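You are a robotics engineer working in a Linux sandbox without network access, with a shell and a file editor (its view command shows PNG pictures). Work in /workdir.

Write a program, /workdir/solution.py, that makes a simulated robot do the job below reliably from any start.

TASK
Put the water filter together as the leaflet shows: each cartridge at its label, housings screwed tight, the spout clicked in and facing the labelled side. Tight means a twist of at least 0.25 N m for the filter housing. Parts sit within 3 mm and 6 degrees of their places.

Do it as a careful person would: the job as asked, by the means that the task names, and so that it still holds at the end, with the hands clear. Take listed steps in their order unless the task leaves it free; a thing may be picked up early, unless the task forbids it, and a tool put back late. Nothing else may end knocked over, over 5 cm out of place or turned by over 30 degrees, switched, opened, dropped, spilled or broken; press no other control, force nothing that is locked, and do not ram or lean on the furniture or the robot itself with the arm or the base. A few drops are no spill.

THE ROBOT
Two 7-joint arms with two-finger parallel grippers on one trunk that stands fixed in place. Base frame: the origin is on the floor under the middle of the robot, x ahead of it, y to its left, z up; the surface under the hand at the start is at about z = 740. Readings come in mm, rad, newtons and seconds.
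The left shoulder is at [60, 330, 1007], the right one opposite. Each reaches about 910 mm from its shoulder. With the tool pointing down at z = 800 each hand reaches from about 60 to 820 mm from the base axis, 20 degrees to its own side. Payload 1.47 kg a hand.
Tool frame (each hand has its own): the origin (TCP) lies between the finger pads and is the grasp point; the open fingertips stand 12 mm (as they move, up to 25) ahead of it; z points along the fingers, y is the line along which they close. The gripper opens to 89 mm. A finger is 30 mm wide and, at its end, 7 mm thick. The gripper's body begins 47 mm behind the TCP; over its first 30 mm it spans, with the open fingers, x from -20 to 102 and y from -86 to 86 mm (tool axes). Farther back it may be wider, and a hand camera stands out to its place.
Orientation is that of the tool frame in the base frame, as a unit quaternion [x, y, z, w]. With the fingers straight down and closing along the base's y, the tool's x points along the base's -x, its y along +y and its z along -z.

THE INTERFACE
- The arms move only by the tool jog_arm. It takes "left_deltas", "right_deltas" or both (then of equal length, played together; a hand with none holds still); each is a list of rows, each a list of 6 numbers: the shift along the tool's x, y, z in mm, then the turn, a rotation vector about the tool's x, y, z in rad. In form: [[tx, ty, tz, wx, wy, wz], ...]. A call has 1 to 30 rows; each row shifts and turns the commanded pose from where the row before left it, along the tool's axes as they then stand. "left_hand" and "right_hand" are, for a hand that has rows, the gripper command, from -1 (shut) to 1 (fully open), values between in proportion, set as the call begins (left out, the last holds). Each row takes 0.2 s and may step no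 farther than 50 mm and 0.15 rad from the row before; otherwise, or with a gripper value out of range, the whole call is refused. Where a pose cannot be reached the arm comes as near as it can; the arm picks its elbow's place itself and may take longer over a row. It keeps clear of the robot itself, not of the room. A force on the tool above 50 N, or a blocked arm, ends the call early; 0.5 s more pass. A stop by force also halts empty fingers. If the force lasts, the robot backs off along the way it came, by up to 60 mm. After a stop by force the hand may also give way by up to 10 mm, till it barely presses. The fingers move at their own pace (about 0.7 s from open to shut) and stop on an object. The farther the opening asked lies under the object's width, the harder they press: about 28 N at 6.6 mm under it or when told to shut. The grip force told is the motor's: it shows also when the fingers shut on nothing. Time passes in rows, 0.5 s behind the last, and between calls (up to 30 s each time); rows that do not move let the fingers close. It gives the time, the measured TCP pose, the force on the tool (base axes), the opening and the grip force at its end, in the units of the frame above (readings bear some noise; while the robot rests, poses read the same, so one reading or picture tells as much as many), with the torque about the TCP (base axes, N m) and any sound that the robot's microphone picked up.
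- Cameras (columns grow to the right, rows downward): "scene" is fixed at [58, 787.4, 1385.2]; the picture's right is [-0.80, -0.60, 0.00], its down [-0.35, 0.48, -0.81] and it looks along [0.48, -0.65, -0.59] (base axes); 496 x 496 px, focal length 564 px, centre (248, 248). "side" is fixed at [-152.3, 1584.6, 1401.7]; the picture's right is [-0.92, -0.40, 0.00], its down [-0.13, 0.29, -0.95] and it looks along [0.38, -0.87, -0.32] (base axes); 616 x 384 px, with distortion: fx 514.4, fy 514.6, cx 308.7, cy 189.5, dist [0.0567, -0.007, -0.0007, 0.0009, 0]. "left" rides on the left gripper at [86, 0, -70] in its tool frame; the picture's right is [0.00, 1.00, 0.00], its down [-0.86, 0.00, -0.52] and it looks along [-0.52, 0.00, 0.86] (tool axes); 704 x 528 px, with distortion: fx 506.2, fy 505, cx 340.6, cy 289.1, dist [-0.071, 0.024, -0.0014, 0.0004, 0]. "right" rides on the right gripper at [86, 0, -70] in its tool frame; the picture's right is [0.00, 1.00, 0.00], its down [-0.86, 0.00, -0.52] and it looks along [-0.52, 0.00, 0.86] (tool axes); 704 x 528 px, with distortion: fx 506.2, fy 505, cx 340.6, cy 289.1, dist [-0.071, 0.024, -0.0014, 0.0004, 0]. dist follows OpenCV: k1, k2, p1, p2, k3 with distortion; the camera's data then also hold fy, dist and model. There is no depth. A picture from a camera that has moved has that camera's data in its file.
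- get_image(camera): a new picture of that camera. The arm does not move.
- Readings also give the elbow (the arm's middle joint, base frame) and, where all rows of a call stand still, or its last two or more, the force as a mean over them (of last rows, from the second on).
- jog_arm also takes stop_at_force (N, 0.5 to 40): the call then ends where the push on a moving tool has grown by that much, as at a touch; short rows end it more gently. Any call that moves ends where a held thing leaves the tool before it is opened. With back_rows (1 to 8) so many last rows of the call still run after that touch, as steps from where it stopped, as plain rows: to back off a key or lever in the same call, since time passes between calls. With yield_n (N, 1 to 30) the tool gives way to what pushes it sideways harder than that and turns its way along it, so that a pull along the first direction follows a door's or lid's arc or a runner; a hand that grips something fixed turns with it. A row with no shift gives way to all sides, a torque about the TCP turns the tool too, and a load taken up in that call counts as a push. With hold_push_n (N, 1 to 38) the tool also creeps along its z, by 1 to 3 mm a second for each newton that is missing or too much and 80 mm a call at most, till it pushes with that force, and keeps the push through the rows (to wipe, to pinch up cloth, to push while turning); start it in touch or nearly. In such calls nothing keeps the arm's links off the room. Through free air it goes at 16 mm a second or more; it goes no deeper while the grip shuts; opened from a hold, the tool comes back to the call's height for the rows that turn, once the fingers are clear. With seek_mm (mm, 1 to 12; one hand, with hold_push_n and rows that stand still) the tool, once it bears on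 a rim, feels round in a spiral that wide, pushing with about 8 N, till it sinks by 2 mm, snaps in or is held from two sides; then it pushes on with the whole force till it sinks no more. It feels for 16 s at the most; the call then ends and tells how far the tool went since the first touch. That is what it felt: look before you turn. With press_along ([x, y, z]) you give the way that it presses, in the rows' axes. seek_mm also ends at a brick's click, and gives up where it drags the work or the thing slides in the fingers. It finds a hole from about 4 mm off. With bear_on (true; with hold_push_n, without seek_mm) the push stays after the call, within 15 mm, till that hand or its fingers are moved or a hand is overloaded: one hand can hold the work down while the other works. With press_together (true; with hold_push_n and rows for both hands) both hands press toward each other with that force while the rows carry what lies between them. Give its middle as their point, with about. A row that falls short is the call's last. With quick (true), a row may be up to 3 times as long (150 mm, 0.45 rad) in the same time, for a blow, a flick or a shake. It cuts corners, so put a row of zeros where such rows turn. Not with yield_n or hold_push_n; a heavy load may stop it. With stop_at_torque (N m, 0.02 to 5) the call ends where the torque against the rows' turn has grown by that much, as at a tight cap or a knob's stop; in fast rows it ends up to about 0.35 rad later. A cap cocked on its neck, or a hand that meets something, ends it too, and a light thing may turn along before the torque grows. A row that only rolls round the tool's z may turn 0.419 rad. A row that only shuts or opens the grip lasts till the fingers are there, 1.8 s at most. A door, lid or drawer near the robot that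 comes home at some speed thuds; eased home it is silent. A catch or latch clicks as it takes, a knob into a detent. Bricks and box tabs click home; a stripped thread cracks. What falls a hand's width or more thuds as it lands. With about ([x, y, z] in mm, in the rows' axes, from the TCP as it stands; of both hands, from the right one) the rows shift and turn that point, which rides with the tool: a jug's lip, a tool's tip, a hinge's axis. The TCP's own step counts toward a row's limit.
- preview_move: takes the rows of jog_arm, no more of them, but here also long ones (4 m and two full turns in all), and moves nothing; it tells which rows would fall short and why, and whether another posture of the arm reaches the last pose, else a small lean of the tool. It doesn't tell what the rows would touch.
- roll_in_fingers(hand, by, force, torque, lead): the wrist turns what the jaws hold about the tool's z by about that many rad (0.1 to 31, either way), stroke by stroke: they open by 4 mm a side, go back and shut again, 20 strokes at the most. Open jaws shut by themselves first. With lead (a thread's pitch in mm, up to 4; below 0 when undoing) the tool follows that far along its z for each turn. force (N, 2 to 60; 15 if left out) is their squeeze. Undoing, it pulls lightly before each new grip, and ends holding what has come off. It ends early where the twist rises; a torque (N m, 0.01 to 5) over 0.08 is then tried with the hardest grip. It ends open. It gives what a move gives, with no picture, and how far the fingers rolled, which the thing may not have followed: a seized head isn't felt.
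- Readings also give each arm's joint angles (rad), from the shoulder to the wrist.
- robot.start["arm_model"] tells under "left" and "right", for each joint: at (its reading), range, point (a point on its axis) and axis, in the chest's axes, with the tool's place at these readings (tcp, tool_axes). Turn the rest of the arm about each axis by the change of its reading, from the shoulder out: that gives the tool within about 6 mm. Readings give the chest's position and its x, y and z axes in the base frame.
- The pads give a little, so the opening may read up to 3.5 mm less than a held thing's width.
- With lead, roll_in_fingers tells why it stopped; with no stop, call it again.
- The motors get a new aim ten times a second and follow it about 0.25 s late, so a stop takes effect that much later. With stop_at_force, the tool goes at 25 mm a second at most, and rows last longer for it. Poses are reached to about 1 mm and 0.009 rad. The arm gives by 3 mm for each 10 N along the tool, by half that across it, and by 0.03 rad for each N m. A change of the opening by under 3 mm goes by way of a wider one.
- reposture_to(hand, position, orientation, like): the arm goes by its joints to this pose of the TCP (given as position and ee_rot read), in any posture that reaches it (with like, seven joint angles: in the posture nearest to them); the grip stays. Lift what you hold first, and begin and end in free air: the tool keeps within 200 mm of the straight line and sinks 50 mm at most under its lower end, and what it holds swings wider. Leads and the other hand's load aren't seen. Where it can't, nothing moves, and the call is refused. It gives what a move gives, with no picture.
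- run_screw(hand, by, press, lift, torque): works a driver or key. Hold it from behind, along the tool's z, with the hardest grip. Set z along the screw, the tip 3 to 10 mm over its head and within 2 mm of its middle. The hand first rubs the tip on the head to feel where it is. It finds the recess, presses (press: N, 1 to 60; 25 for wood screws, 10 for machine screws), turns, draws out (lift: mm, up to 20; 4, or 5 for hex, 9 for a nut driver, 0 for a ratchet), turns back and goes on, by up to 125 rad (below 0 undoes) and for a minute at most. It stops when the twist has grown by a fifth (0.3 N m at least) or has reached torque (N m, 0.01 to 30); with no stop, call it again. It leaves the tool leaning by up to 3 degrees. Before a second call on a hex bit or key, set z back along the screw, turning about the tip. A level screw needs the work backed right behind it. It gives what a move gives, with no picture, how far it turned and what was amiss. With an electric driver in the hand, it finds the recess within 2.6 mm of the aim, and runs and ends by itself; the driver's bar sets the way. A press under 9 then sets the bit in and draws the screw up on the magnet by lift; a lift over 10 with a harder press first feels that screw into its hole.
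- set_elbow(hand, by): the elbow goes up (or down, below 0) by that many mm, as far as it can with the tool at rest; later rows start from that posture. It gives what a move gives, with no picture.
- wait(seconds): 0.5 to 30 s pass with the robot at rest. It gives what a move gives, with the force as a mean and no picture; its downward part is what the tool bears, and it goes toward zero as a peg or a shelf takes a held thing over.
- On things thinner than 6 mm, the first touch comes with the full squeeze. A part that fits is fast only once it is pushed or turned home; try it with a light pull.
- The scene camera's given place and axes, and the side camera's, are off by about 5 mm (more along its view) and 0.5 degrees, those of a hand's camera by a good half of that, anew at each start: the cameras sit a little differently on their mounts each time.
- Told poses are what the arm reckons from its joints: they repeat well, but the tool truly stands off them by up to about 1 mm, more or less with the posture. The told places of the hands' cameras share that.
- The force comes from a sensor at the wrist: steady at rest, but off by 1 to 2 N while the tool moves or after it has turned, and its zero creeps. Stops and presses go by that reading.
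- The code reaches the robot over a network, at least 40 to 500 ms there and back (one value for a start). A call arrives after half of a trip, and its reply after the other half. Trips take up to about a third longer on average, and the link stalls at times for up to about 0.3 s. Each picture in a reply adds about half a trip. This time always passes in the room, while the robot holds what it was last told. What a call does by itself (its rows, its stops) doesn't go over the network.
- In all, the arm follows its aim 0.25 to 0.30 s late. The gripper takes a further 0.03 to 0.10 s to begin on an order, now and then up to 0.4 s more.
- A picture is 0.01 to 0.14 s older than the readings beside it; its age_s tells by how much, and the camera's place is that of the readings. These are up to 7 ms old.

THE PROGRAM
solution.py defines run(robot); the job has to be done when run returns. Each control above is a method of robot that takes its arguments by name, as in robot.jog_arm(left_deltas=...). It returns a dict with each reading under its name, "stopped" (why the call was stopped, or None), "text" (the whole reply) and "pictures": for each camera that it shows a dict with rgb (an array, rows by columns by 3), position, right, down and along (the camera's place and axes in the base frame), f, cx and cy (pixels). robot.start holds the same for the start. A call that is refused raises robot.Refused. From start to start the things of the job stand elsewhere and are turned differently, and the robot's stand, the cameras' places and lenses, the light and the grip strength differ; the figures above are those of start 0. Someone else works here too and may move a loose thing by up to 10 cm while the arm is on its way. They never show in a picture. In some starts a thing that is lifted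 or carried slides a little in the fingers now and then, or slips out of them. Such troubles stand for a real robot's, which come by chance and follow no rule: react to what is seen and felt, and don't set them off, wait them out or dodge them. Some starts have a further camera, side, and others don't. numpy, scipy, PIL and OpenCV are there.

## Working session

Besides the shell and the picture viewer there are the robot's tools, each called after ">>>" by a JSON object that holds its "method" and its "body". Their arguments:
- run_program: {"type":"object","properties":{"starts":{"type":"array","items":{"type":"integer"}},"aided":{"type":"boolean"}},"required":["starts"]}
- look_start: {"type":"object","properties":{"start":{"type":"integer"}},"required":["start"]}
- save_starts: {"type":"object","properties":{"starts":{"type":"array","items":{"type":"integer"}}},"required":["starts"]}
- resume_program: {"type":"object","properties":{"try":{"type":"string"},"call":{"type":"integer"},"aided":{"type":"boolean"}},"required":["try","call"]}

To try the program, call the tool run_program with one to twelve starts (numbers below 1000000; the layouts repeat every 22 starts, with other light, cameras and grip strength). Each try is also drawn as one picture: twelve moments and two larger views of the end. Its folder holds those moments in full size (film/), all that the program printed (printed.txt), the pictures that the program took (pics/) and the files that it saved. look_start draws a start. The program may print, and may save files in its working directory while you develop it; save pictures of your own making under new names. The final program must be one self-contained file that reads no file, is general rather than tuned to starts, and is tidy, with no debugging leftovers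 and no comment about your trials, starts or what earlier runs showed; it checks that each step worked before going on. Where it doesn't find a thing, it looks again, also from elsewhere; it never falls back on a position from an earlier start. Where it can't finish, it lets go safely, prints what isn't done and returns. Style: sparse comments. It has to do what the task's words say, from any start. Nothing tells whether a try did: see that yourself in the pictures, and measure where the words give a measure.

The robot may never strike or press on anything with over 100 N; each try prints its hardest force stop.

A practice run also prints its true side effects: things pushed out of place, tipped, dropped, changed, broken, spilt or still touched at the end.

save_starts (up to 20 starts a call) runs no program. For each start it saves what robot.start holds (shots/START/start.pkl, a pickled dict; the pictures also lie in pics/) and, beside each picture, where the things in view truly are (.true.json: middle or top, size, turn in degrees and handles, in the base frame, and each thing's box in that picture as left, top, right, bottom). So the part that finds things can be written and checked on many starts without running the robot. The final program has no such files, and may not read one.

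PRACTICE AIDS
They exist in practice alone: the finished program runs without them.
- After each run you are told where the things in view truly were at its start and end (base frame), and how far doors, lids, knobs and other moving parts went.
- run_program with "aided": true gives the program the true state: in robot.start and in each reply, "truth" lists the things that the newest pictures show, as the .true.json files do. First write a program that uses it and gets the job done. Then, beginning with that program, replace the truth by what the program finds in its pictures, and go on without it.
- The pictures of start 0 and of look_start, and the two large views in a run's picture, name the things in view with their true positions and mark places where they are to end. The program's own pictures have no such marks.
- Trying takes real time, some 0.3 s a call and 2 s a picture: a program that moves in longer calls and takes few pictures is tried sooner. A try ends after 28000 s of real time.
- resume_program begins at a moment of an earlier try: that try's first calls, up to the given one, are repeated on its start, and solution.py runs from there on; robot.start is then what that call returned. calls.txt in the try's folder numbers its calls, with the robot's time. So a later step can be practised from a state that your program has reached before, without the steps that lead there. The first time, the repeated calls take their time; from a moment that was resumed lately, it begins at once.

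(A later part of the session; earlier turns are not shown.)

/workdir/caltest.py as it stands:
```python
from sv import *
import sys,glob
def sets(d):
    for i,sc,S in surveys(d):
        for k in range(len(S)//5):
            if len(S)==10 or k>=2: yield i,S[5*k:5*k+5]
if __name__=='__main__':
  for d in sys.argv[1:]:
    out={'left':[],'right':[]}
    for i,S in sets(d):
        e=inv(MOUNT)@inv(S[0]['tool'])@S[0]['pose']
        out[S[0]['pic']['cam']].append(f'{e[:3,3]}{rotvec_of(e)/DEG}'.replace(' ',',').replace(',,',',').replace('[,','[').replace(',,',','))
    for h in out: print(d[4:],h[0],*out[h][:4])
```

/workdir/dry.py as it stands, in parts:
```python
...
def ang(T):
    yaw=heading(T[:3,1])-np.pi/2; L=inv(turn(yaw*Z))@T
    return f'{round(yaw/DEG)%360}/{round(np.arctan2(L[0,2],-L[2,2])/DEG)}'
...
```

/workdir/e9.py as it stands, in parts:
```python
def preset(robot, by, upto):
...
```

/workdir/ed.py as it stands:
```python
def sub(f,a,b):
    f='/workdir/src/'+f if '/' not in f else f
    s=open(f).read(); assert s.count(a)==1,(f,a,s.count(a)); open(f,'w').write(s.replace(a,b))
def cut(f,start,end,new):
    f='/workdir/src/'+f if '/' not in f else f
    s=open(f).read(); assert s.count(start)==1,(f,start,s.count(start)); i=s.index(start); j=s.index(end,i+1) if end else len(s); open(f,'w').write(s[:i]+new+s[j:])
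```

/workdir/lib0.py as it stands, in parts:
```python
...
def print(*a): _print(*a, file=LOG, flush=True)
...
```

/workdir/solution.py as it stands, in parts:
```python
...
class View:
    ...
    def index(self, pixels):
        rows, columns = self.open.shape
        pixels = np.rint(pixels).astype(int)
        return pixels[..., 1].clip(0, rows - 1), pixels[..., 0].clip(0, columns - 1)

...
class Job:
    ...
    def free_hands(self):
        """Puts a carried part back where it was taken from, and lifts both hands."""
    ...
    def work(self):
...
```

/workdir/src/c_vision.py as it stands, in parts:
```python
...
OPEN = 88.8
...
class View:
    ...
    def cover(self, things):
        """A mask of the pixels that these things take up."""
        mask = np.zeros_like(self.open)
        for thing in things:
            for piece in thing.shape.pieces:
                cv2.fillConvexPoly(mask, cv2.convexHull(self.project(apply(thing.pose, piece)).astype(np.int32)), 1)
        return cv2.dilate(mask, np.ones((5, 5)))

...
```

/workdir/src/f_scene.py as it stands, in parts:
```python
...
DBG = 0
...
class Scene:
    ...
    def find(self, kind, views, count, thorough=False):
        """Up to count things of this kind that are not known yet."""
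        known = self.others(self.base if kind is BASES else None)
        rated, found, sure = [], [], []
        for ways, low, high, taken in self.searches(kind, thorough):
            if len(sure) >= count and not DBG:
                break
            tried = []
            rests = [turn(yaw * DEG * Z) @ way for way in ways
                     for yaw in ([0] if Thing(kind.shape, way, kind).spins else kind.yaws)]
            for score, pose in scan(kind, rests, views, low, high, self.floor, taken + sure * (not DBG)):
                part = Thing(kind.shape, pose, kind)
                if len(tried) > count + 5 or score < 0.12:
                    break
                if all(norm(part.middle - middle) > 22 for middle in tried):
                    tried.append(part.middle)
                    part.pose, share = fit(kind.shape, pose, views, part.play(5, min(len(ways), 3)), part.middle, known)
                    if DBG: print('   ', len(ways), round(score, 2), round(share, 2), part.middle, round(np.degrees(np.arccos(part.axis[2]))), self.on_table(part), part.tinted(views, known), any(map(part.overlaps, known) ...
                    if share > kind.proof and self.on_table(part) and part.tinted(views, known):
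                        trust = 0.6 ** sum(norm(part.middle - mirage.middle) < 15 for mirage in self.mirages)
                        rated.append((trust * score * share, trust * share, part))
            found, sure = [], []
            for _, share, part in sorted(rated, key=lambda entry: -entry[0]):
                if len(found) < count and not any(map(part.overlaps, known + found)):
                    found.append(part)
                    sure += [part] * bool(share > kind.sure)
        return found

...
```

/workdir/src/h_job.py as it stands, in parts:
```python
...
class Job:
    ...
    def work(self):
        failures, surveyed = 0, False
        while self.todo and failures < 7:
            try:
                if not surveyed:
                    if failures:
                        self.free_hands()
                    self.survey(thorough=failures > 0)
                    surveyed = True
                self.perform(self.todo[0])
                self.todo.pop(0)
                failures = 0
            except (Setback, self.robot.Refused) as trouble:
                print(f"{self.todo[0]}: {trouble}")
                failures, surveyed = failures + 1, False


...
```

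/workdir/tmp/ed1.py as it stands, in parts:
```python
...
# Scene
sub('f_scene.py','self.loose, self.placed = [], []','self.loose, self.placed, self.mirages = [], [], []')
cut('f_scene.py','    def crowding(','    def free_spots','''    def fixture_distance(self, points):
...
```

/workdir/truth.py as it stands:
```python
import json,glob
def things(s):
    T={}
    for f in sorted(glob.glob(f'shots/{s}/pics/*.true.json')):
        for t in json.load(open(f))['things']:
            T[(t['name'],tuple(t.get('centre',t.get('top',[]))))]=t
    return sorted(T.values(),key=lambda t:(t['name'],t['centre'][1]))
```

```bash
cd /workdir && cat dry.py setup.py cover.py z_debug.py e9.py e11.py e12.py dev.py ed.py lg
```

```text
"""planner dry run: kinematic robot, perfect vision"""
import dev,sys
from dev import *
from truth import things
def truth_things(T):
    out=[]
    for t in T:
        c=np.array(t['centre'],float); n=t['name']
        kind={'housing seal':SEALS,'sediment cartridge':SEDIMENT,'carbon cartridge':CARBON,'mineral cartridge':MINERAL,'cartridge bung':BUNGS,'filter housing':HOUSINGS,'filter spout':SPOUTS}.get(n)
        if not kind: continue
        if kind is SPOUTS: pose=shift((c[0],c[1],751.5))@turn((t['yaw']-90)*DEG*Z)@shift(-36*X)
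        else:
            tilt=t.get('tilt',0); tilt=tilt if tilt>10 else 0
            pose=shift(c)@turn((t['yaw']+(90 if kind is not BUNGS else 0))*DEG*Z)@turn(tilt*DEG*Y)@shift(-{SEALS:2,BUNGS:15,HOUSINGS:72}.get(kind,52.5)*Z)
            if not tilt: pose[:3,:3]=np.eye(3)
            else: pose[2,3]+=0.7
        out.append(Thing(kind.shape,pose,kind))
    return out
class Fake:
    class Refused(Exception): pass
    def __init__(s,n):
        s.start=pickle.load(open(f'shots/{n}/start.pkl','rb')); s.r=dict(s.start); s.wallmin=999; s.rep=0; s.t=0
    def put(s,h,q):
        a=s.arms[h]; T,_,e=a.chain(q)
        s.r=dict(s.r); s.r[h+'_joint angles']=q; s.r[h+'_position']=T[:3,3]; s.r[h+'_ee_rot']=Rotation.from_matrix(T[:3,:3]).as_quat(); s.r['stopped']=None; s.r['text']=''
        rg=np.array(s.start['arm_model'][h]['range'])
        if ((q<rg[:,0])|(q>rg[:,1])).any(): s.notes.add(f'LIMIT{h[0]}{np.argmax((q<rg[:,0])|(q>rg[:,1]))+1}')
        if q[5]<0.2: s.notes.add('FLIP')
        s.wallmin=min(s.wallmin,e[1]-a.scene.wall)
    def jog_arm(s,**k):
        h='left' if 'left_deltas' in k else 'right'; a=s.arms[h]; q=np.array(s.r[h+'_joint angles']); g=a.aim
        for row in k[h+'_deltas']:
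            assert norm(row[:3])<=50 and (norm(row[3:])<=0.15 or norm(row[:5])==0),row
            g=g@shift(row[:3])@turn(row[3:]); q=a.follow(a.follow(q,g),g); s.put(h,q); s.t+=0.2
            if norm((a.chain(q)[0]-g)[:3,3])>5: s.notes.add('SHORT')
        s.t+=0.7
        if h+'_hand' in k: s.r[h+'_opening']=(k[h+'_hand']+1)*OPEN/2
        return s.r
    def reposture_to(s,hand,like,**k): s.put(hand,np.array(like)); s.rep+=1; return s.r
    def preview_move(s,**k): return dict(text='ok')
    def roll_in_fingers(s,**k): return dict(s.r,stopped='torque asked for')
def ang(T):
    yaw=heading(T[:3,1])-np.pi/2; L=inv(turn(yaw*Z))@T
    return f'{round(yaw/DEG)%360}/{round(np.arctan2(L[0,2],-L[2,2])/DEG)}'
if __name__=='__main__':
  for n in map(int,sys.argv[1:]):
    r=Fake(n%22); job=Job(r); r.arms={a.name:a for a in job.arms}; r.notes=set(); sc=job.scene
    T=[t for k in (n%22,n%22+22) if k<40 for t in things(k)]; T=list({(t['name'],tuple(np.round(np.array(t['centre'])/8))):t for t in T}.values())
    by=[t for t in T if t['name']=='filter base'][0]['centre'][1]
    sc.base=Thing(BASE,shift((593,by,748))@turn(-np.pi/2*Z),BASES); sc.board=Thing(BOARD,shift((613,by,740))@turn(-np.pi/2*Z))
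    sc.loose=[]
    for t in truth_things(T):
        if all(norm(t.middle-o.middle)>10 for o in sc.loose): sc.loose.append(t)
    rng=np.random.default_rng(n)
    for t in sc.loose if n>=22 else ():
        if t.kind not in (SEALS,SPOUTS) and rng.random()<0.5:
            was=t.pose; t.pose=shift(np.r_[rng.uniform(-70,70,2),0])@was; t.pose=shift((sc.floor(t.middle[None])-sc.floor(was[None,:3,3]))*Z)@t.pose
            if min(o.distance(t.skin).min() for o in sc.others(t))<20 or t.middle[0]>740 or (t.middle[0]>660 and abs(t.middle[1]-by)<170): t.pose=was
    Arm.look=lambda s:None; Arm.calibrate=lambda s,v:v; sc.refit=job.sight_part=lambda *a,**k:True
    job.sight_load=lambda v:None; job.in_place=lambda step,*a,**k:job.record(step,step.kind.seat) or True; job.check_grip=lambda:None
    def tell(part):
        for b in (90,180,270): job.view_of(part.middle,part.yaw+b*DEG)
        part.examined=True
    job.examine=tell; job.click=lambda f:True
    op=job.pick; out=[]
    def pick(plan):
        out.append(f"{plan.part.kind.name[:3]}{'' if plan.part.upright else '~'}:{plan.arm.name[0]}{plan.cost:.0f}"+(f"({ang(plan.take)}>{ang(plan.give)})" if plan.cost>5 or not plan.part.upright else '')); op(plan)
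    job.pick=pick
    t0=time.time(); nl=len(sc.loose)
    try:
        [a.unwind() for a in job.arms]; job.look_around(VIEWPOINTS[0])
        for step in job.steps:
            job.perform(step)
            if r.notes: out.append('!'+','.join(r.notes)); r.notes=set()
        job.free_hands()
    except Setback as e: out.append('FAIL '+str(e))
    print(n,by,nl,*out,'| wall',round(r.wallmin),'rep',r.rep,'cpu',round(time.time()-t0),flush=True)
from dry import *
def setup(n,upto):
    r=Fake(n%22); job=Job(r); r.arms={a.name:a for a in job.arms}; r.notes=set(); sc=job.scene
    T=[t for k in (n%22,n%22+22) if k<40 for t in things(k)]
    by=[t for t in T if t['name']=='filter base'][0]['centre'][1]
    sc.base=Thing(BASE,shift((593,by,748))@turn(-np.pi/2*Z),BASES); sc.board=Thing(BOARD,shift((613,by,740))@turn(-np.pi/2*Z))
    for t in truth_things(T):
        if all(norm(t.middle-o.middle)>10 for o in sc.loose): sc.loose.append(t)
    for st in job.steps[:upto]:
        c=[t for t in sc.parts(st.kind) if t.upright] or sc.parts(st.kind)
        sc.loose.remove(c[0]); job.record(st,st.kind.seat)
    for a in job.arms: a.unwind(); a.cruise(job.planner.parking(a))
    return r,job,sc
def blind(job):
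    sc=job.scene
    Arm.look=lambda s:None; Arm.calibrate=lambda s,v:v; sc.refit=job.sight_part=lambda *a,**k:True
    job.sight_load=lambda v:None; job.in_place=lambda step,*a,**k:job.record(step,step.kind.seat) or True; job.check_grip=lambda:None
    def tell(part):
        for b in (90,180,270): job.view_of(part.middle,part.yaw+b*DEG)
        part.examined=True
    job.examine=tell; job.click=lambda f:True
def verbose(r):
    oj=r.jog_arm; import traceback
    def jog(**k):
        Q=[]; op=r.put; r.put=lambda h,q:(Q.append(q),op(h,q))
        out=oj(**k); r.put=op; h='left' if 'left_deltas' in k else 'right'
        if len(Q)>6: print(h[0],'>'.join(f.name for f in traceback.extract_stack()[-6:-2]),ang(r.arms[h].chain(Q[-1])[0]),out[h+'_position'].round(),'q',Q[-1].round(1),'minq6',np.min(Q,0)[5].round(2))
        return out
    r.jog_arm=jog
"""coverage of recovery plans: one part dropped at random"""
from setup import *
kind={'c':SEDIMENT,'b':BUNGS,'h':HOUSINGS,'s':SPOUTS,'r':SEALS}[sys.argv[1]]
for n in range(int(sys.argv[2]),int(sys.argv[3])):
    rng=np.random.default_rng(n); lay=int(rng.integers(22))
    upto={SEDIMENT:3,BUNGS:8,HOUSINGS:11,SPOUTS:12,SEALS:2}[kind]
    r,job,sc=setup(lay,upto); blind(job); part=sc.parts(kind)[0]; by=sc.base.foot[1]
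    while True:
        p=np.array([rng.uniform(300,760),by+rng.uniform(-400,400),0.]); p[2]=sc.floor(p[None])[0]
        pose=shift(p)@turn(rng.uniform(0,6.3)*Z)@kind.rests[rng.integers(1,len(kind.rests))]
        sk=apply(pose,kind.shape.skin)
        if sc.on_table(replace(part,pose=pose)) and min(o.distance(sk).min() for o in sc.others(part))>2: break
    part.pose=pose; out=[]; op=job.pick; gap=min(o.distance(sk).min() for o in sc.others(part))
    def pick(plan):
        out.append(f"{plan.part.kind.name[:3]}{'' if plan.part.upright else '~'}:{plan.arm.name[0]}{plan.cost:.0f}({ang(plan.take)}>{ang(plan.give)})"); op(plan)
    job.pick=pick; t0=time.time(); head=f'{n} L{lay} at {p[0]:.0f},{p[1]-by:.0f} yaw {part.yaw/DEG:.0f} r{len(part.rests)-1} gap {gap:.0f}'; r.notes=set()
    try: job.bring(job.steps[upto])
    except Setback as e: out.append('FAIL '+str(e))
    print(head,*out,*r.notes,f'{time.time()-t0:.0f}s',flush=True)


# ---------------------------------------------------------------- DEBUG WRAPPER
import pickle as _pk, time as _tm, sys as _sys, traceback as _tb
np.set_printoptions(precision=1, suppress=True, linewidth=220)
_S = dict(n=0, t=0.0, truth=None, recs=[], log=None, depth=0, wall=999)


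def _L(*a):
    print(f"[{_S['n']} {_S['t']:.0f}s]" + ' ' * _S['depth'], *a, file=_S['log'], flush=True)


def _ang(T):
    yaw = heading(T[:3, 1]) - np.pi / 2
    L = inv(turn(yaw * Z)) @ T
    return f'{T[:3, 3]} {round(yaw / DEG) % 360}/{round(np.arctan2(L[0, 2], -L[2, 2]) / DEG)}'


class _Robot:
    def __init__(s, r):
        s.r, s.start, s.Refused = r, r.start, r.Refused

    def __getattr__(s, name):
        def call(**k):
            _S['n'] += 1
            try:
                out = getattr(s.r, name)(**k)
            except s.Refused as e:
                _L('REFUSED', name, e)
                raise
            _S['t'] = out.get('t', _S['t'])
            if name == 'get_image':
                p = out['pictures'][k['camera']]
                p['n'], p['cam'], p['truth'] = _S['n'], k['camera'], out.get('truth')
            elif name == 'preview_move':
                if 'short' in out['text']: _L('preview', out['text'][:200])
            else:
                h = k.get('hand') or ('left' if 'left_deltas' in k else 'right')
                heard = [l for l in out['text'].split('\n') if 'heard' in l]
                room = out['right_elbow'][1] - _S['job'].scene.wall
                _S['wall'] = min(_S['wall'], room)
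                if out['stopped'] or heard or name != 'jog_arm' or h + '_hand' in k and len(k[h + '_deltas']) == 1 or room < 62:
                    _L('.', name, h[0], out[h + '_position'], 'op', out[h + '_opening'], 'F', out[h + '_contact_force'], 'M', np.array(out[h + '_moment']) * 100,
                       (out['stopped'] or '')[:60], *heard, f'room {room:.0f}' if room < 75 else '',
                       [l for l in out['text'].split('\n') if 'rolled' in l] if name == 'roll_in_fingers' else '')
            return out
        return call


def _trace(cls, name, show=lambda *a, **k: ''):
    f = getattr(cls, name)

    def g(self, *a, **k):
        _L(name, show(self, *a, **k))
        _S['depth'] += 1
        t0 = _tm.process_time()
        try:
            return f(self, *a, **k)
        except Setback as e:
            if not getattr(e, 'told', 0):
                e.told = 1
                _L('SETBACK', e, [f'{x.name}:{x.lineno}' for x in _tb.extract_tb(e.__traceback__) if x.name != 'g'])
            raise
        finally:
            _S['depth'] -= 1
            if _tm.process_time() - t0 > 20: _L('cpu', name, round(_tm.process_time() - t0))
    setattr(cls, name, g)


def _err(thing, pose, truth):
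    kind = thing.kind
    if not truth or kind is None: return ''
    c = apply(pose, {SPOUTS: (36, 0, 100.5), BUNGS: (0, 0, 15), HOUSINGS: (0, 0, 72)}.get(kind, (0, 0, kind.middle)))
    T = [t for t in (truth['things'] if isinstance(truth, dict) else truth) if kind.name.split()[0] in t['name'] and (kind is not HOUSINGS or 'seal' not in t['name'])]
    if not T: return 'no truth'
    t = min(T, key=lambda t: norm(c - t['centre']))
    return f"err {c - t['centre']} tilt {t.get('tilt', 0)}" + (f" yaw {t['yaw']}" if kind in (SPOUTS, BASES) or t.get('tilt', 0) > 10 else '')


_fit, _refit = fit, Scene.refit


def fit(*a, **k):
    _S.setdefault('fits', []).append(_fit(*a, **k))
    if _sys._getframe(1).f_code.co_name == '<genexpr>' and not isinstance(a[0], Fingers): _L('end share', round(_S['fits'][-1][1], 2))
    return _S['fits'][-1]


def _vrec(v):
    return dict(pic={k: x for k, x in v.picture.items() if k != 'rgb'}, pose=v.pose, tool=v.tool, opening=v.opening, white=v.white)


def _srec(s):
    return (s.drums, s.sleeves, s.rims, s.tubes, s.slab)


_vinit = View.__init__


def _view(self, picture, pose, tool, opening=None, white=None):
    _vinit(self, picture, pose, tool, opening, white)
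    self.opening = opening


View.__init__ = _view


def refit(self, thing, views, play, focus=None, also=(), **k):
    _S['fits'], before = [], thing.pose
    seen = _refit(self, thing, views, play, focus, also, **k)
    who = [f.name for f in _tb.extract_stack(limit=5)[:-1] if f.name not in ('g', 'track')][-1]
    if k.get('proof') == 0.3: who = 'near'
    if not _S['fits']:
        _L(f"fit#{len(_S['recs'])}", who, thing.kind.name[:4], 'out of sight')
        pose, share = before, 0
    else:
        pose, share = _S['fits'][np.argmax([s - 0.06 * i for i, (_, s) in enumerate(_S['fits'])])]
        at = apply(inv(before), focus) if focus is not None else np.zeros(3)
        _L(f"fit#{len(_S['recs'])}", who, thing.kind.name[:4], 'ok' if seen else 'NO', '/'.join(f'{100 * s:.0f}' for _, s in _S['fits']), 'mv', apply(pose, at) - apply(before, at),
           f'tilt {np.degrees(np.arccos(min(1, pose[2, 2]))):.1f}', f'yaw {Thing(None, pose).yaw / DEG:.1f}' if not Thing(None, pose, thing.kind).spins else '',
           _err(thing, pose, views[-1].picture['truth']))
    _S['recs'].append(dict(kind=thing.kind.name, shape=_srec(thing.shape), before=before, after=pose, share=share, play=play[0], plays=play, focus=focus, who=who, seen=seen,
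                           others=[(_srec(o.shape), o.pose) for o in self.others(thing) + list(also)], views=[_vrec(v) for v in views]))
    return seen


Scene.refit = refit
_sight_load = Job.sight_load


def sight_load(self, view):
    _S['fits'], before = [], view.tool @ self.carrying.held
    part = _sight_load(self, view)
    sh = [s for _, s in _S['fits']]
    _L(f"fit#{len(_S['recs'])}", 'load', part.kind.name[:4], f'{100 * sh[0]:.0f}/{100 * max(sh[1:]):.0f}', 'mv', part.foot - before[:3, 3],
       f'tilt {np.degrees(np.arccos(min(1, part.pose[2, 2]))):.1f}', _err(part, part.pose, view.picture['truth']))
    _S['recs'].append(dict(kind=part.kind.name, shape=_srec(part.shape), before=before, after=part.pose, share=sh[0], play=None, focus=None, who='sight_load', seen=True,
                           others=[], views=[_vrec(view)]))
    return part


Job.sight_load = sight_load
_find = Scene.find


def find(self, kind, views, count, *a):
    t0 = _tm.process_time()
    found = _find(self, kind, views, count, *a)
    truth = [t for v in views for t in (v.picture['truth'] or [])]
    if count:
        _L('find', kind.name, f'{len(found)}/{count}', f'{_tm.process_time() - t0:.0f}s', *[f"{t.middle}{'' if t.spins else f'~{np.degrees(np.arccos(min(1, t.axis[2]))):.0f}'} {_err(t, t.pose, truth)};" for t in found])
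    if kind is BUNGS: _S['recs'].append(dict(survey=[_vrec(v) for v in views], base=self.base.pose, shape=_srec(self.base.shape), board=self.board.pose))
    return found


Scene.find = find
for _n in 'survey', 'free_hands', 'release', 'set_down', 'look_for_base':
    _trace(Job, _n)
for _n in 'perform', 'insert', 'tighten', 'in_place':
    _trace(Job, _n, lambda s, step, *a, **k: step)
_trace(Job, 'examine', lambda s, p: p.kind.name)
_trace(Planner, 'clearing', lambda *a, **k: '')
_trace(Job, 'pick', lambda s, p: f'{p.part.kind.name} {p.arm.name} cost {p.cost:.1f} take {_ang(p.take)} give {_ang(p.give) if p.give is not None else None}')
_jinit = Job.__init__


def _job(self, robot):
    _S['job'] = self
    _jinit(self, robot)


Job.__init__ = _job
_run = run


def run(robot):
    _S['log'] = open('log.txt', 'w')
    try:
        _run(_Robot(robot))
    finally:
        _pk.dump(_S['recs'], open('recs.pkl', 'wb'))
        print('t', round(_S['t']), 'cpu', round(_tm.process_time()), 'calls', _S['n'], 'wall', round(_S['wall']))


def preset(robot, by, upto):
    job = Job(robot); sc = job.scene
    sc.base = Thing(BASE, shift((593, by, 748)) @ turn(-np.pi / 2 * Z), BASES)
    sc.board = Thing(BOARD, shift((613, by, 740)) @ turn(-np.pi / 2 * Z))
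    for st in job.steps[:upto]:
        job.record(st, st.kind.seat - 9 * (st.kind is HOUSINGS)); job.todo.pop(0)
    job.labels = [SEDIMENT, CARBON, MINERAL]
    return job


def _run(robot):
    job = preset(robot, 15, 12)
    job.work()
    job.free_hands()
    print(job.todo)


# practice only: let go of the load at a random point of a carry
_cruise = Arm.cruise
_DROP = {'seal': 0.35, 'cartridge': 0.5, 'bung': 0.45, 'housing': 0.5, 'spout': 0.7}


def _dropping(self, *waypoints, opening=None, then=()):
    job = _S['job']
    rng = _S.setdefault('rng', np.random.default_rng(int(abs(self.robot.start['left_position'][0] * 1000 + self.robot.start['right_position'][1] * 10))))
    plan = job.carrying
    key = id(job.todo[0])
    if plan and plan.arm is self and waypoints and _S.get('dropped') != key and rng.random() < _DROP[plan.part.kind.name.split()[-1]]:
        _S['dropped'] = key
        self.place_elbow(self.path([*waypoints, *then]))
        path = self.path(list(waypoints))
        k = rng.integers(1, len(path) + 1)
        a = rng.uniform(0, 6.3)
        tilt = turn(rng.uniform(0, 0.12) * np.array([np.cos(a), np.sin(a), 0]), path[k - 1][:3, 3]) @ path[k - 1]
        self.jog(self.rows(self.aim, path[:k] + [tilt]))
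        self.jog([[0.0] * 6] * 4, plan.hold.opening + (20 if plan.part.kind is SPOUTS else 0))
        _L('DROP', plan.part.kind.name, f'{k}/{len(path)}', self.pose[:3, 3], 'by', job.scene.base.foot[1].round())
        self.grip(plan.hold.asked)
        raise Setback('dropped for practice')
    return _cruise(self, *waypoints, opening=opening, then=then)


Arm.cruise = _dropping
import glob as _g
for _f in sorted(_g.glob('/workdir/src/[a-y]_*.py')): exec(compile(open(_f).read(),_f,'exec'))
import pickle, time
np.set_printoptions(precision=1, suppress=True, linewidth=200)
def draw(view, items, img=None):
    I = view.rgb[..., ::-1].astype(np.uint8).copy() if img is None else img
    for shape, pose, *c in items:
        for p in view.trace(shape, pose, 3)[1]:
            cv2.circle(I, (int(p[0] * 16), int(p[1] * 16)), 12, c[0] if c else (0, 0, 255), -1, cv2.LINE_AA, 4)
    return I
def sub(f,a,b):
    f='/workdir/src/'+f if '/' not in f else f
    s=open(f).read(); assert s.count(a)==1,(f,a,s.count(a)); open(f,'w').write(s.replace(a,b))
def cut(f,start,end,new):
    f='/workdir/src/'+f if '/' not in f else f
    s=open(f).read(); assert s.count(start)==1,(f,start,s.count(start)); i=s.index(start); j=s.index(end,i+1) if end else len(s); open(f,'w').write(s[:i]+new+s[j:])
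#!/bin/bash
# lg run from to : compact log between call numbers
awk -v a=${2:-0} -v b=${3:-99999} '{n=substr($1,2)+0; if(n>=a&&n<=b)print}' /workdir/runs/$1/log.txt | sed -E 's/stopped in row ([0-9]+) \([a-z]+ hand\): the force.*changed/STOP\1/; s/ +/ /g; s/\[ /[/g; s/ \]/]/g; s/jog_arm //; s/, /,/g; s/ tilt 0(\.0)?( |$)/ /g; s/sight_//; s/\. /  /g; s/ +/ /g; s/^\[([0-9]+) ([0-9]+s)\]/\1/' | cut -c1-${4:-170}
```

```bash
cd /workdir && python3 - <<'E'
from ed import *
sub('/workdir/dry.py',"if h+'_hand' in k: s.r[h+'_opening']=(k[h+'_hand']+1)*OPEN/2","if h+'_hand' in k: s.r[h+'_opening']=max((k[h+'_hand']+1)*OPEN/2,s.width)")
sub('/workdir/dry.py',"s.rep=0; s.t=0","s.rep=0; s.t=0; s.width=0")
sub('/workdir/dry.py',"else '')); op(plan)","else '')); r.width=plan.hold.width; op(plan)")
sub('/workdir/cover.py',"{ang(plan.give)})\"); op(plan)","{ang(plan.give)})\"); r.width=plan.hold.width; op(plan)")
E
(timeout 560 ./py dry.py 0 1 2 3 4 5 6 7 8 9 10 > tmp/dry_a.txt 2>&1 &) ; timeout 560 ./py dry.py 11 12 13 14 15 16 17 18 19 20 21 > tmp/dry_b.txt 2>&1; sleep 5; cat tmp/dry_a.txt tmp/dry_b.txt
```

```text
0 115.0 13 sea:l2 sea:l2 sea:l3 sed:l0 car~:l4(179/32>255/-58) car:l1 min:l0 bun:l1 bun:l1 bun:l2 hou:l2 hou~:r6(0/38>180/-52) hou:l1 !FLIP hou:r2 spo:r2 | wall 93 rep 27 cpu 119
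1 65.0 13 sea:l2 sea:l3 sea:r2 sed:l1 car:l1 min:r0 bun:l1 bun:l1 bun:l2 hou:l3 hou:r2 hou~:r4(181/32>135/-58) hou:r1 spo:r1 | wall 94 rep 3 cpu 55
2 15.0 13 sea:l2 sea:r2 sea:l3 sed:l0 car:l0 min:l1 bun:l1 bun:l1 bun:r2 hou:l1 hou:r2 hou:r1 spo:r0 | wall 125 rep 4 cpu 52
3 165.0 13 sea:l2 sea:l2 sea:l8(210/-8>75/-8) sed:l1 car:l0 min:l0 bun:l1 bun:l1 bun:l2 hou:l2 hou:r1 hou:l1 hou:r3 spo:r4 | wall 86 rep 4 cpu 99
4 115.0 13 sea:l2 sea:l2 sea:l3 sed:l0 car:l1 min:l1 bun:l1 bun:l2 bun:r4 hou:l1 hou:l2 hou:r2 spo:r2 | wall 86 rep 5 cpu 52
5 65.0 13 sea:r3 sea:l3 sea:l3 sed:l1 car:l0 min:l1 bun:l1 bun:l2 bun:l2 hou:l0 hou:r2 hou:r2 spo:r1 | wall 103 rep 3 cpu 57
6 65.0 13 sea:l2 sea:l3 sea:r2 sed~:l4(179/32>225/-58) sed:l0 car:l1 min:l0 bun:l1 bun:l1 bun:r1 hou:l9(135/-16>135/-16) hou:r2 hou:r2 spo:r1 | wall 94 rep 4 cpu 59
7 -35.0 13 sea:r2 sea:l2 sea:r2 sed:l0 car:l0 min:r1 bun:l1 bun:r1 bun:l3 hou:r2 hou:r1 hou:r1 spo:r0 | wall 127 rep 9 cpu 63
11 -35.0 13 sea:r2 sea:l3 sea:r2 sed:l0 car:l0 min:r1 bun:l1 bun:l1 bun:l2 hou:r2 hou:r1 hou:r1 spo:r0 | wall 144 rep 6 cpu 60
12 65.0 13 sea:l2 sea:l3 sea:r2 sed:l0 car:l1 min:l1 bun:l1 bun:l1 bun:l1 hou:l6(105/-16>120/-16) hou:r2 hou~:r3(175/-44>240/46) hou:r1 spo:r1 | wall 103 rep 14 cpu 86
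13 15.0 13 sea:l2 sea:r2 sea:l3 sed:l0 car:l0 min:l0 bun:l1 bun:l1 bun~:l4(164/14>240/-46) bun:l2 hou:r3 hou:r2 hou:r2 spo:r0 | wall 104 rep 5 cpu 60
14 65.0 13 sea:l3 sea:l4 sea:r5 sed:l0 car:l0 min:l1 bun:l1 bun:l1 bun~:l0(192/16>120/16) bun~:l1(300/38>120/-33) bun~:l1(120/32>105/-24) bun:l1 hou~:r4(179/10>270/10) hou~:r2(270/-38>240/52) hou:l0 hou:r2 hou:r2 spo:r1 | wall 119 rep 4 cpu 133
15 65.0 13 sea:l2 sea:l3 sea:r2 sed:l1 car:l0 min:l1 bun:l1 bun:l1 bun:l2 hou:l9(135/-16>135/-16) hou:r3 hou~:r4(186/10>270/10) hou~:r3(270/-38>180/52) hou:r1 spo:r1 | wall 101 rep 1 cpu 60
16 65.0 13 sea:l3 sea:l3 sea:r2 sed:l1 car:l0 min:l0 bun:l1 bun:l1 bun:r1 hou:l7(120/-16>120/-16) hou:r2 hou:r1 spo:r1 | wall 84 rep 2 cpu 54
17 65.0 13 sea:l3 sea:l3 sea:r2 sed:l0 car~:l2(153/-38>210/52) car:l0 min:l1 bun:l1 bun:l1 bun:l2 hou:l1 hou:r2 hou:r2 spo:r1 | wall 90 rep 3 cpu 59
```

```bash
cd /workdir && (timeout 560 ./py dry.py 8 9 10 > tmp/dry_a.txt 2>&1 &) ; timeout 560 ./py dry.py 18 19 20 21 > tmp/dry_b.txt 2>&1; sleep 5; cat tmp/dry_a.txt tmp/dry_b.txt; cat survtest.py sv.py; ls runs | tr '\n' ' '
```

```text
8 65.0 13 sea:l2 sea:l3 sea:r2 sed~:l1(180/10>120/10) sed~:r1(300/-38>330/52) sed:l0 car:l0 min:r0 bun:l1 bun:l1 bun:l2 hou:l6(120/-16>120/-16) hou:r2 hou:r1 spo:r1 | wall 88 rep 4 cpu 101
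9 65.0 13 sea:l2 sea:l3 sea:r2 sed:l0 car:l0 min:r0 bun:l1 bun:l1 bun:l1 hou:l3 hou:r2 hou:r1 spo:r1 | wall 93 rep 4 cpu 64
10 15.0 13 sea:l2 sea:r2 sea:l3 sed:l1 car:l0 min:r0 bun:l1 bun:l1 bun:l1 hou:r3 hou:r2 hou~:r3(179/32>135/-58) hou:r1 spo:r0 | wall 93 rep 6 cpu 76
18 115.0 13 sea:l2 sea:l2 sea:l4 sed:l1 car:l0 min:l2 bun:l1 bun:l1 bun:l2 hou:l1 hou:l3 hou:r2 spo:r2 | wall 116 rep 3 cpu 62
19 65.0 13 sea:l2 sea:l3 sea:r2 sed~:l4(171/32>90/-58) sed:l1 car:l0 min:r1 bun:l1 bun:l1 bun:l2 hou:l9(135/-16>135/-16) hou:r2 hou:r2 spo:r1 | wall 98 rep 2 cpu 74
20 115.0 13 sea:l2 sea:l2 sea:l3 sed:l1 car:l0 min:l1 bun:l1 bun:l1 bun:l1 hou:l5(285/16>210/16) hou:r3 hou:l1 hou:r2 spo:r2 | wall 88 rep 9 cpu 109
21 165.0 13 sea:l2 sea:l2 sea:l2 sed:l0 car:l0 min~:l3(178/32>135/-58) min:l1 bun:l1 bun:l1 bun:l2 hou:l3 hou:l6(135/-16>240/-16) hou:r3 spo:r4 | wall 85 rep 13 cpu 51
"""re-run the first survey of runs offline"""
from caltest import *
import types,resource
from findtest import err
for d in sys.argv[1:]:
    i,sc,S=surveys(d)[0]; views=[]
    for k in range(2):
        a=types.SimpleNamespace(mount=MOUNT,opening=88.8); views+=Arm.calibrate(a,[mkview(d,r) for r in S[5*k:5*k+5]])
    T=truths(views); row=[]; t0=time.process_time()
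    for kind,n in ((BUNGS,3),(HOUSINGS,3),(MINERAL,1),(CARBON,1),(SEALS,3),(SEDIMENT,1),(SPOUTS,1)):
        t1=time.process_time(); f=sc.find(kind,views,n); sc.loose+=f
        row.append(f"{kind.name[:3]} {len(f)} {max([norm(err(p,T)) for p in f]+[0]):.0f}mm {time.process_time()-t1:.0f}s;")
    print(d,*row,[k.name[:3] for k in sc.read_labels(views)],'rss',resource.getrusage(0).ru_maxrss//1024,flush=True)
from rec import *
def surveys(d):
    R=recs(d); out=[]
    for i,r in enumerate(R):
        if 'survey' in r:
            sc=Scene(); sc.base=Thing(Shape(*r['shape']),r['base'],BASES); sc.board=Thing(BOARD,r['board'])
            out.append((i,sc,r['survey']))
    return out
def truths(views): return list({(t['name'],tuple(np.round(np.array(t['centre'])/8))):t for v in views for t in (v.picture['truth'] or [])}.values())
003_start0 004_start14 005_start2 006_start2 007_start1 007_start13 007_start19 007_start20 007_start21 007_start6 008_start7 009_start1 009_start20 009_start21 010_start13 010_start19 010_start21 011_start20 011_start7 012_start20 012_start5 012_start7 013_start20 013_start3 013_start5 014_start2 014_start3 014_start8 015_start0 015_start14 015_start2 016_start0 017_start2 018_start0 019_start24 019_start28 019_start35 019_start36 019_start41 019_start43 020_start44 020_start45 020_start47 020_start48 020_start49 020_start51 020_start52 020_start53 020_start54 020_start55 020_start56 020_start59 021_start2 022_start60 022_start61 022_start62 022_start64 022_start69 022_start70 022_start75 022_start77 023_start66 023_start67 023_start68 023_start71 023_start73 023_start76 023_start78 023_start79 
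```

```bash
cd /workdir && (timeout 570 ./py survtest.py 019_start35 019_start36 020_start44 020_start45 020_start54 022_start61 023_start66 > tmp/s_a.txt 2>&1 &) ; timeout 570 ./py survtest.py 020_start56 020_start59 023_start79 023_start78 023_start67 023_start76 022_start64 > tmp/s_b.txt 2>&1; sleep 5; cat tmp/s_a.txt tmp/s_b.txt
```

```text
019_start35 bun 3 2mm 4s; hou 3 3mm 7s; min 1 1mm 1s; car 1 2mm 3s; sea 3 2mm 3s; sed 1 1mm 3s; spo 1 2mm 6s; ['sed', 'car', 'min'] rss 296
019_start36 bun 3 4mm 5s; hou 3 2mm 23s; min 1 2mm 1s; car 1 2mm 3s; sea 3 3mm 2s; sed 1 2mm 4s; spo 1 2mm 7s; ['sed', 'car', 'min'] rss 299
Traceback (most recent call last):
  File "/workdir/survtest.py", line 6, in <module>
    i,sc,S=surveys(d)[0]; views=[]
           ~~~~~~~^^^
  File "/workdir/sv.py", line 3, in surveys
    R=recs(d); out=[]
  File "/workdir/rec.py", line 4, in recs
    def recs(d): return pickle.load(open(f'runs/{d}/recs.pkl','rb'))
                                    ~~~~^^^^^^^^^^^^^^^^^^^^^^^^^^^
FileNotFoundError: [Errno 2] No such file or directory: 'runs/020_start44/recs.pkl'
020_start56 bun 3 3mm 3s; hou 3 2mm 18s; min 1 2mm 1s; car 1 2mm 3s; sea 3 2mm 3s; sed 1 1mm 41s; spo 1 2mm 8s; ['sed', 'car', 'min'] rss 296
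020_start59 bun 3 3mm 3s; hou 3 3mm 19s; min 1 3mm 2s; car 1 2mm 4s; sea 3 2mm 3s; sed 1 3mm 4s; spo 1 2mm 8s; ['sed', 'car', 'min'] rss 310
023_start79 bun 3 2mm 4s; hou 3 3mm 8s; min 1 1mm 1s; car 1 1mm 3s; sea 3 1mm 4s; sed 1 1mm 4s; spo 1 2mm 8s; ['sed', 'car', 'min'] rss 318
023_start78 bun 3 4mm 3s; hou 3 3mm 18s; min 1 2mm 1s; car 1 2mm 3s; sea 3 3mm 4s; sed 1 1mm 4s; spo 1 3mm 8s; ['sed', 'car', 'min'] rss 324
023_start67 bun 3 4mm 4s; hou 3 3mm 19s; min 1 2mm 1s; car 1 3mm 3s; sea 3 5mm 4s; sed 1 3mm 4s; spo 1 2mm 7s; ['sed', 'car', 'min'] rss 324
023_start76 bun 3 3mm 3s; hou 3 3mm 19s; min 1 1mm 1s; car 1 1mm 3s; sea 3 3mm 3s; sed 1 1mm 4s; spo 1 2mm 7s; ['sed', 'car', 'min'] rss 324
022_start64 bun 3 3mm 2s; hou 3 4mm 7s; min 1 2mm 1s; car 1 2mm 3s; sea 3 4mm 3s; sed 1 2mm 4s; spo 1 4mm 8s; ['sed', 'car', 'min'] rss 324
```

```bash
cd /workdir && grep -H "SETBACK" runs/0{12,13,14,15,16,17,18,19,20,21,22}_*/log.txt | sed -E 's/runs\///; s/\/log.txt//; s/ +/ /g' | cut -c1-170 | awk '{k=$1; sub(/:.*/,"",k); c[k]++; if(c[k]<=5)print}'; grep -H DROP runs/023*/log.txt | sed -E 's/runs\///; s/\/log.txt//; s/ +/ /g'
```

```text
012_start20:[61 123s] SETBACK the seal at place 1 does not go in ['insert:1374']
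012_start20:[156 299s] SETBACK the seal at place 2 does not go in ['insert:1374']
012_start20:[249 510s] SETBACK the seal at place 2 does not go in ['insert:1374']
012_start5:[77 144s] SETBACK the seal at place 2 does not go in ['insert:1374']
012_start5:[165 310s] SETBACK the seal at place 3 does not go in ['insert:1374']
012_start7:[60 147s] SETBACK the seal at place 1 does not go in ['insert:1374']
012_start7:[151 401s] SETBACK the seal at place 1 does not go in ['insert:1374']
014_start2:[94 201s] SETBACK a bung is no longer where it was seen ['pick:1356', 'sight_part:1317']
014_start2:[124 290s] SETBACK a bung is no longer where it was seen ['pick:1356', 'sight_part:1317']
014_start2:[180 450s] SETBACK a bung is no longer where it was seen ['pick:1356', 'sight_part:1317']
014_start3:[45 113s] SETBACK the base is no longer where it was seen ['insert:1422', 'sight:1413', 'sight_base:1307']
014_start3:[137 314s] SETBACK the right arm did not get where it was sent (stopped in row 15 (right hand): the held thing left the tool; the commanded pose is now the mea
014_start3:[138 315s] SETBACK the housing is not properly in the fingers ['set_down:1389', 'travel:1213', 'check_grip:1349']
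014_start3:[211 477s] SETBACK a bung is no longer where it was seen ['pick:1356', 'sight_part:1317']
014_start3:[242 563s] SETBACK a bung is no longer where it was seen ['pick:1356', 'sight_part:1317']
014_start8:[118 213s] SETBACK a sediment cartridge is no longer where it was seen ['pick:1356', 'sight_part:1317']
014_start8:[169 318s] SETBACK a sediment cartridge is no longer where it was seen ['pick:1356', 'sight_part:1317']
014_start8:[225 437s] SETBACK a sediment cartridge is no longer where it was seen ['pick:1356', 'sight_part:1317']
015_start14:[108 211s] SETBACK something is in the way of the left hand ['insert:1447', 'descend:1244']
015_start14:[114 219s] SETBACK something is in the way of the left hand ['set_down:1418', 'descend:1244']
015_start14:[272 499s] SETBACK a bung is no longer where it was seen ['pick:1383', 'sight_part:1344']
015_start14:[330 612s] SETBACK no bung is in reach ['perform:1516', 'bring:1480']
015_start14:[357 654s] SETBACK no bung is in reach ['perform:1516', 'bring:1480']
015_start2:[330 881s] SETBACK the spout is not properly in the fingers ['insert:1445', 'travel:1237', 'check_grip:1376']
015_start2:[440 1074s] SETBACK the spout does not go in ['insert:1461']
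015_start2:[476 1129s] SETBACK no spout is in reach ['perform:1516', 'bring:1480']
019_start28:[318 800s] SETBACK the right arm did not get where it was sent (stopped in row 15 (right hand): the held thing left the tool; the commanded pose is now the me
019_start28:[319 802s] SETBACK the housing is not properly in the fingers ['set_down:1475', 'travel:1284', 'check_grip:1435']
019_start41:[107 237s] SETBACK the left arm did not get where it was sent (stopped in row 11 (left hand): the held thing left the tool; the commanded pose is now the meas
019_start41:[108 239s] SETBACK the sediment cartridge is not properly in the fingers ['set_down:1475', 'travel:1284', 'check_grip:1435']
019_start41:[219 480s] SETBACK the right arm did not get where it was sent (stopped in row 6 (right hand): the held thing left the tool; the commanded pose is now the mea
019_start41:[220 482s] SETBACK the mineral cartridge is not properly in the fingers ['set_down:1475', 'travel:1284', 'check_grip:1435']
019_start41:[280 614s] SETBACK the left arm did not get where it was sent (stopped in row 8 (left hand): the held thing left the tool; the commanded pose is now the measu
020_start49:[38 94s] SETBACK the seal is not properly in the fingers ['pick:1455', 'check_grip:1435']
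020_start49:[75 171s] SETBACK the seal is not properly in the fingers ['pick:1455', 'check_grip:1435']
020_start49:[112 249s] SETBACK the seal is not properly in the fingers ['pick:1455', 'check_grip:1435']
020_start52:[370 653s] SETBACK no sediment cartridge is in reach ['perform:1578', 'bring:1555']
020_start52:[620 1340s] SETBACK the right arm did not get where it was sent (stopped in row 5 (right hand): the held thing left the tool; the commanded pose is now the me
020_start52:[621 1342s] SETBACK the housing is not properly in the fingers ['set_down:1475', 'travel:1284', 'check_grip:1435']
020_start59:[69 151s] SETBACK the seal at place 2 is not seen in place ['perform:1582']
020_start59:[122 254s] SETBACK a seal is no longer where it was seen ['pick:1442', 'sight_part:1394']
020_start59:[158 321s] SETBACK the seal is not properly in the fingers ['insert:1509', 'travel:1284', 'check_grip:1435']
020_start59:[352 702s] SETBACK the housing is not properly in the fingers ['set_down:1475', 'travel:1286', 'check_grip:1435']
022_start62:[93 181s] SETBACK the seal at place 3 is not seen in place ['perform:1602']
022_start64:[49 126s] SETBACK the seal at place 1 is not seen in place ['perform:1602']
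022_start64:[395 1114s] SETBACK the right arm did not get where it was sent (stopped in row 9 (right hand): the held thing left the tool; the commanded pose is now the me
022_start64:[396 1116s] SETBACK the spout has slipped out of the fingers ['set_down:1495', 'travel:1302', 'check_grip:1453']
022_start64:[432 1210s] SETBACK a spout is no longer where it was seen ['examine:1444']
022_start64:[473 1317s] SETBACK a spout is no longer where it was seen ['examine:1444']
022_start70:[90 175s] SETBACK the seal at place 3 is not seen in place ['perform:1602']
022_start70:[322 684s] SETBACK the left arm did not get where it was sent (stopped in row 20 (left hand): the held thing left the tool; the commanded pose is now the meas
022_start70:[323 686s] SETBACK the housing has slipped out of the fingers ['set_down:1495', 'travel:1302', 'check_grip:1453']
023_start66:[42 120s] DROP seal 6/7 [604.3 223.8 903.2] by 116.0
023_start67:[103 209s] DROP sediment cartridge 1/14 [341.9 367.7 879.5] by 66.0
023_start67:[313 639s] DROP housing 8/15 [ 597.8 -77.6 1071.7] by 66.0
023_start67:[491 1204s] DROP housing 19/21 [ 536.7 -211.8 936. ] by 66.0
023_start67:[577 1445s] DROP spout 6/10 [ 607. -126.1 1078.2] by 67.0
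023_start68:[43 113s] DROP seal 2/11 [698.5 117.8 829.9] by 17.0
023_start71:[63 141s] DROP seal 9/13 [627.3 85.9 862.7] by 66.0
023_start73:[40 108s] DROP seal 11/11 [591.9 77. 864.2] by -33.0
023_start76:[86 216s] DROP seal 15/19 [606.2 -36.2 940. ] by 15.0
023_start78:[43 105s] DROP seal 4/7 [644. 170.3 891.4] by 65.0
023_start78:[104 222s] DROP seal 3/13 [690.3 70.1 832.6] by 65.0
023_start78:[226 471s] DROP sediment cartridge 3/10 [365.1 168.2 950.7] by 65.0
023_start78:[349 706s] DROP bung 6/9 [633.5 237. 959.3] by 65.0
023_start78:[410 819s] DROP bung 11/15 [586.7 209.6 995.1] by 65.0
023_start78:[545 1055s] DROP bung 3/10 [512.9 430.7 822.6] by 65.0
023_start78:[607 1178s] DROP housing 11/15 [ 601. 43. 1073.5] by 65.0
023_start78:[799 1731s] DROP housing 20/21 [ 592.6 81. 1075.3] by 65.0
023_start79:[123 258s] DROP carbon cartridge 9/22 [532.9 297.8 961.7] by 16.0
023_start79:[346 684s] DROP housing 18/20 [ 589.1 65.1 1074.6] by 14.0
023_start79:[441 1013s] DROP housing 6/22 [ 616.8 -213.6 1104.5] by 16.0
```

```bash
cd /workdir && python3 - <<'E'
from ed import *
sub('f_scene.py',"DBG = 0\n","")
sub('f_scene.py'," and not DBG:",":")
sub('f_scene.py',"taken + sure * (not DBG)","taken + sure")
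cut('f_scene.py',"                    if DBG: print(","                    if share > kind.proof","")
E
cat > e11.py <<'E'


def _run(robot):
    t = robot.start['t']
    by, upto = min(_CASES, key=lambda c: abs(c[0] - t))[1:]
    job = preset(robot, by, upto)
    job.todo[0].begun = True
    survey = job.survey
    job.survey = lambda thorough: survey(True)
    job.free_hands()
    stop = upto + _MORE
    perform = job.perform

    def limited(step):
        if job.steps.index(step) > stop: raise KeyboardInterrupt
        perform(step)
    job.perform = limited
    try: job.work()
    except KeyboardInterrupt: print('stopped for practice')
    job.free_hands()
    print(*job.todo, sep=', ')


_MORE = 0
_CASES = [(121, 115, 0), (114, 15, 0), (142, 65, 1), (109, -35, 0), (217, 15, 2), (1446, 65, 12), (1114, 115, 12), (1179, 65, 9), (1732, 65, 10), (685, 15, 9)]
E
for r in 66:42 68:43 71:63 73:40 76:86 67:577 78:607 78:799 79:346; do d=023_start${r%:*}; n=${r#*:}; echo $d; grep perform runs/$d/log.txt | awk -v n=$n '{k=substr($1,2)+0; if(k<=n)l=$0} END{print l}'; sed -n "$((n+1)),$((n+2))p" runs/$d/calls.txt | cut -c1-150; done; head -3 runs/023_start66/calls.txt; cat e9.py e11.py > tmp/e911.py; ./mk tmp/e911.py; sed -i 's/failures < 7/failures < 4/' solution.py
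```

```text
023_start66
[28 64s] perform seal at place 1
43 121.7 s jog_arm
44 123.8 s jog_arm
023_start68
[30 60s] perform seal at place 1
44 114.5 s jog_arm
45 116.4 s jog_arm
023_start71
[51 121s] perform seal at place 2
64 142.2 s jog_arm
65 144.0 s jog_arm
023_start73
[28 56s] perform seal at place 1
41 108.9 s jog_arm
42 110.6 s jog_arm
023_start76
[73 184s] perform seal at place 3
87 217.7 s jog_arm
88 219.7 s jog_arm
023_start67
[554 1402s] perform spout
578 1446.6 s jog_arm
579 1448.2 s jog_arm
023_start78
[595 1154s] perform housing at place 1
608 1179.7 s jog_arm
609 1181.0 s jog_arm
023_start78
[786 1700s] perform housing at place 2
800 1732.7 s jog_arm
801 1734.4 s jog_arm
023_start79
[334 655s] perform housing at place 1
347 685.6 s jog_arm
348 687.3 s jog_arm
1 0.3 s get_image
2 0.9 s get_image
3 3.3 s jog_arm
```

>>> {"method": "resume_program", "body": {"try": "022_start64", "call": 395, "aided": true}}

```text
start 64: the program ran to its end; ended at 1729 s after 215 calls; force stops 0; side effects: none; picture: runs/024_start64/film.png
truly, at the start (base frame, mm): housing seal middle [718.0, 215.0, 758.0], turned -90.0 degrees; sediment cartridge middle [364.0, 414.0, 792.0], turned -129.0 degrees; cartridge bung middle [553.0, 527.0, 763.0], turned 155.0 degrees; housing seal middle [718.0, 115.0, 758.0], turned -90.0 degrees; carbon cartridge middle [443.0, 604.0, 792.0], turned 87.0 degrees; cartridge bung middle [571.0, 439.0, 763.0], turned -18.0 degrees; housing seal middle [718.0, 15.0, 758.0], turned -90.0 degrees; mineral cartridge middle [397.0, 322.0, 792.0], turned -73.0 degrees; cartridge bung middle [627.0, 649.0, 755.0], turned 13.0 degrees; filter housing middle [463.0, -82.0, 820.0], turned 156.0 degrees; filter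 housing middle [621.0, -213.0, 820.0], turned 37.0 degrees; filter housing middle [643.0, -115.0, 820.0], turned -90.0 degrees; filter spout middle [710.0, -198.0, 852.0], turned -160.0 degrees; filter base middle [593.0, 115.0, 783.0], turned -90.0 degrees
truly, at the end (base frame, mm): housing seal middle [594.0, 225.0, 783.0], turned -61.0 degrees; sediment cartridge middle [594.0, 225.0, 851.0], turned 144.0 degrees; cartridge bung middle [593.0, 140.0, 907.0], turned 125.0 degrees; housing seal middle [593.0, 140.0, 783.0], turned 175.0 degrees; carbon cartridge middle [593.0, 140.0, 851.0], turned -18.0 degrees; cartridge bung middle [594.0, 55.0, 907.0], turned -63.0 degrees; housing seal middle [593.0, 55.0, 783.0], turned -168.0 degrees; mineral cartridge middle [594.0, 55.0, 851.0], turned -148.0 degrees; cartridge bung middle [594.0, 226.0, 907.0], turned -32.0 degrees; filter housing middle [593.0, 140.0, 857.0], turned -138.0 degrees; filter housing middle [593.0, 55.0, 857.0], turned 47.0 degrees; filter housing middle [593.0, 225.0, 857.0], turned -157.0 degrees; filter spout middle [563.0, 15.0, 883.0], turned -130.0 degrees; filter base middle [593.0, 115.0, 783.0], turned -90.0 degrees; prep board middle [613.0, 115.0, 757.0], turned -90.0 degrees; leaflet middle [883.0, 115.0, 873.0], turned -90.0 degrees
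spout: a spout is no longer where it was seen
spout: no spout is in sight

t 1729 cpu 881 calls 215 wall 86
```

>>> {"method": "resume_program", "body": {"try": "023_start66", "call": 43, "aided": true}}

```text
start 66: the program ran to its end; ended at 305 s after 69 calls; force stops 0; side effects: none; picture: runs/025_start66/film.png
truly, at the start (base frame, mm): housing seal middle [718.0, 215.0, 758.0], turned -90.0 degrees; sediment cartridge middle [581.0, 413.0, 800.0], turned -54.0 degrees; cartridge bung middle [735.0, 326.0, 763.0], turned 126.0 degrees; housing seal middle [718.0, 115.0, 758.0], turned -90.0 degrees; carbon cartridge middle [379.0, 422.0, 760.0], turned 89.0 degrees; cartridge bung middle [440.0, 507.0, 755.0], turned -57.0 degrees; housing seal middle [718.0, 15.0, 758.0], turned -90.0 degrees; mineral cartridge middle [538.0, 333.0, 800.0], turned -113.0 degrees; cartridge bung middle [672.0, 412.0, 763.0], turned -19.0 degrees; filter housing middle [380.0, -70.0, 770.0], turned 90.0 degrees; filter housing middle [557.0, -215.0, 820.0], turned -131.0 degrees; filter housing middle [616.0, -103.0, 820.0], turned 82.0 degrees; filter spout middle [710.0, -198.0, 852.0], turned -160.0 degrees; filter base middle [593.0, 115.0, 783.0], turned -90.0 degrees; prep board middle [613.0, 115.0, 757.0], turned -90.0 degrees
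truly, at the end (base frame, mm): housing seal middle [594.0, 225.0, 783.0], turned -48.0 degrees; sediment cartridge middle [581.0, 413.0, 800.0], turned -54.0 degrees; cartridge bung middle [735.0, 326.0, 763.0], turned 127.0 degrees; housing seal middle [718.0, 115.0, 758.0], turned -90.0 degrees; carbon cartridge middle [379.0, 422.0, 760.0], turned 89.0 degrees; cartridge bung middle [440.0, 507.0, 755.0], turned -57.0 degrees; housing seal middle [718.0, 15.0, 758.0], turned -90.0 degrees; mineral cartridge middle [538.0, 333.0, 800.0], turned -113.0 degrees; cartridge bung middle [672.0, 412.0, 763.0], turned -19.0 degrees; filter housing middle [380.0, -70.0, 770.0], turned 90.0 degrees; filter housing middle [557.0, -215.0, 820.0], turned -130.0 degrees; filter housing middle [616.0, -103.0, 820.0], turned 83.0 degrees; filter spout middle [709.0, -199.0, 852.0], turned -160.0 degrees; filter base middle [593.0, 115.0, 783.0], turned -90.0 degrees; prep board middle [613.0, 115.0, 757.0], turned -90.0 degrees; leaflet middle [883.0, 115.0, 873.0], turned -90.0 degrees
stopped for practice
seal at place 2, seal at place 3, sediment cartridge at place 1, carbon cartridge at place 2, mineral cartridge at place 3, bung at place 1, bung at place 2, bung at place 3, housing at place 1, housing at place 2, housing at place 3, spout
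t 305 cpu 97 calls 69 wall 117
```

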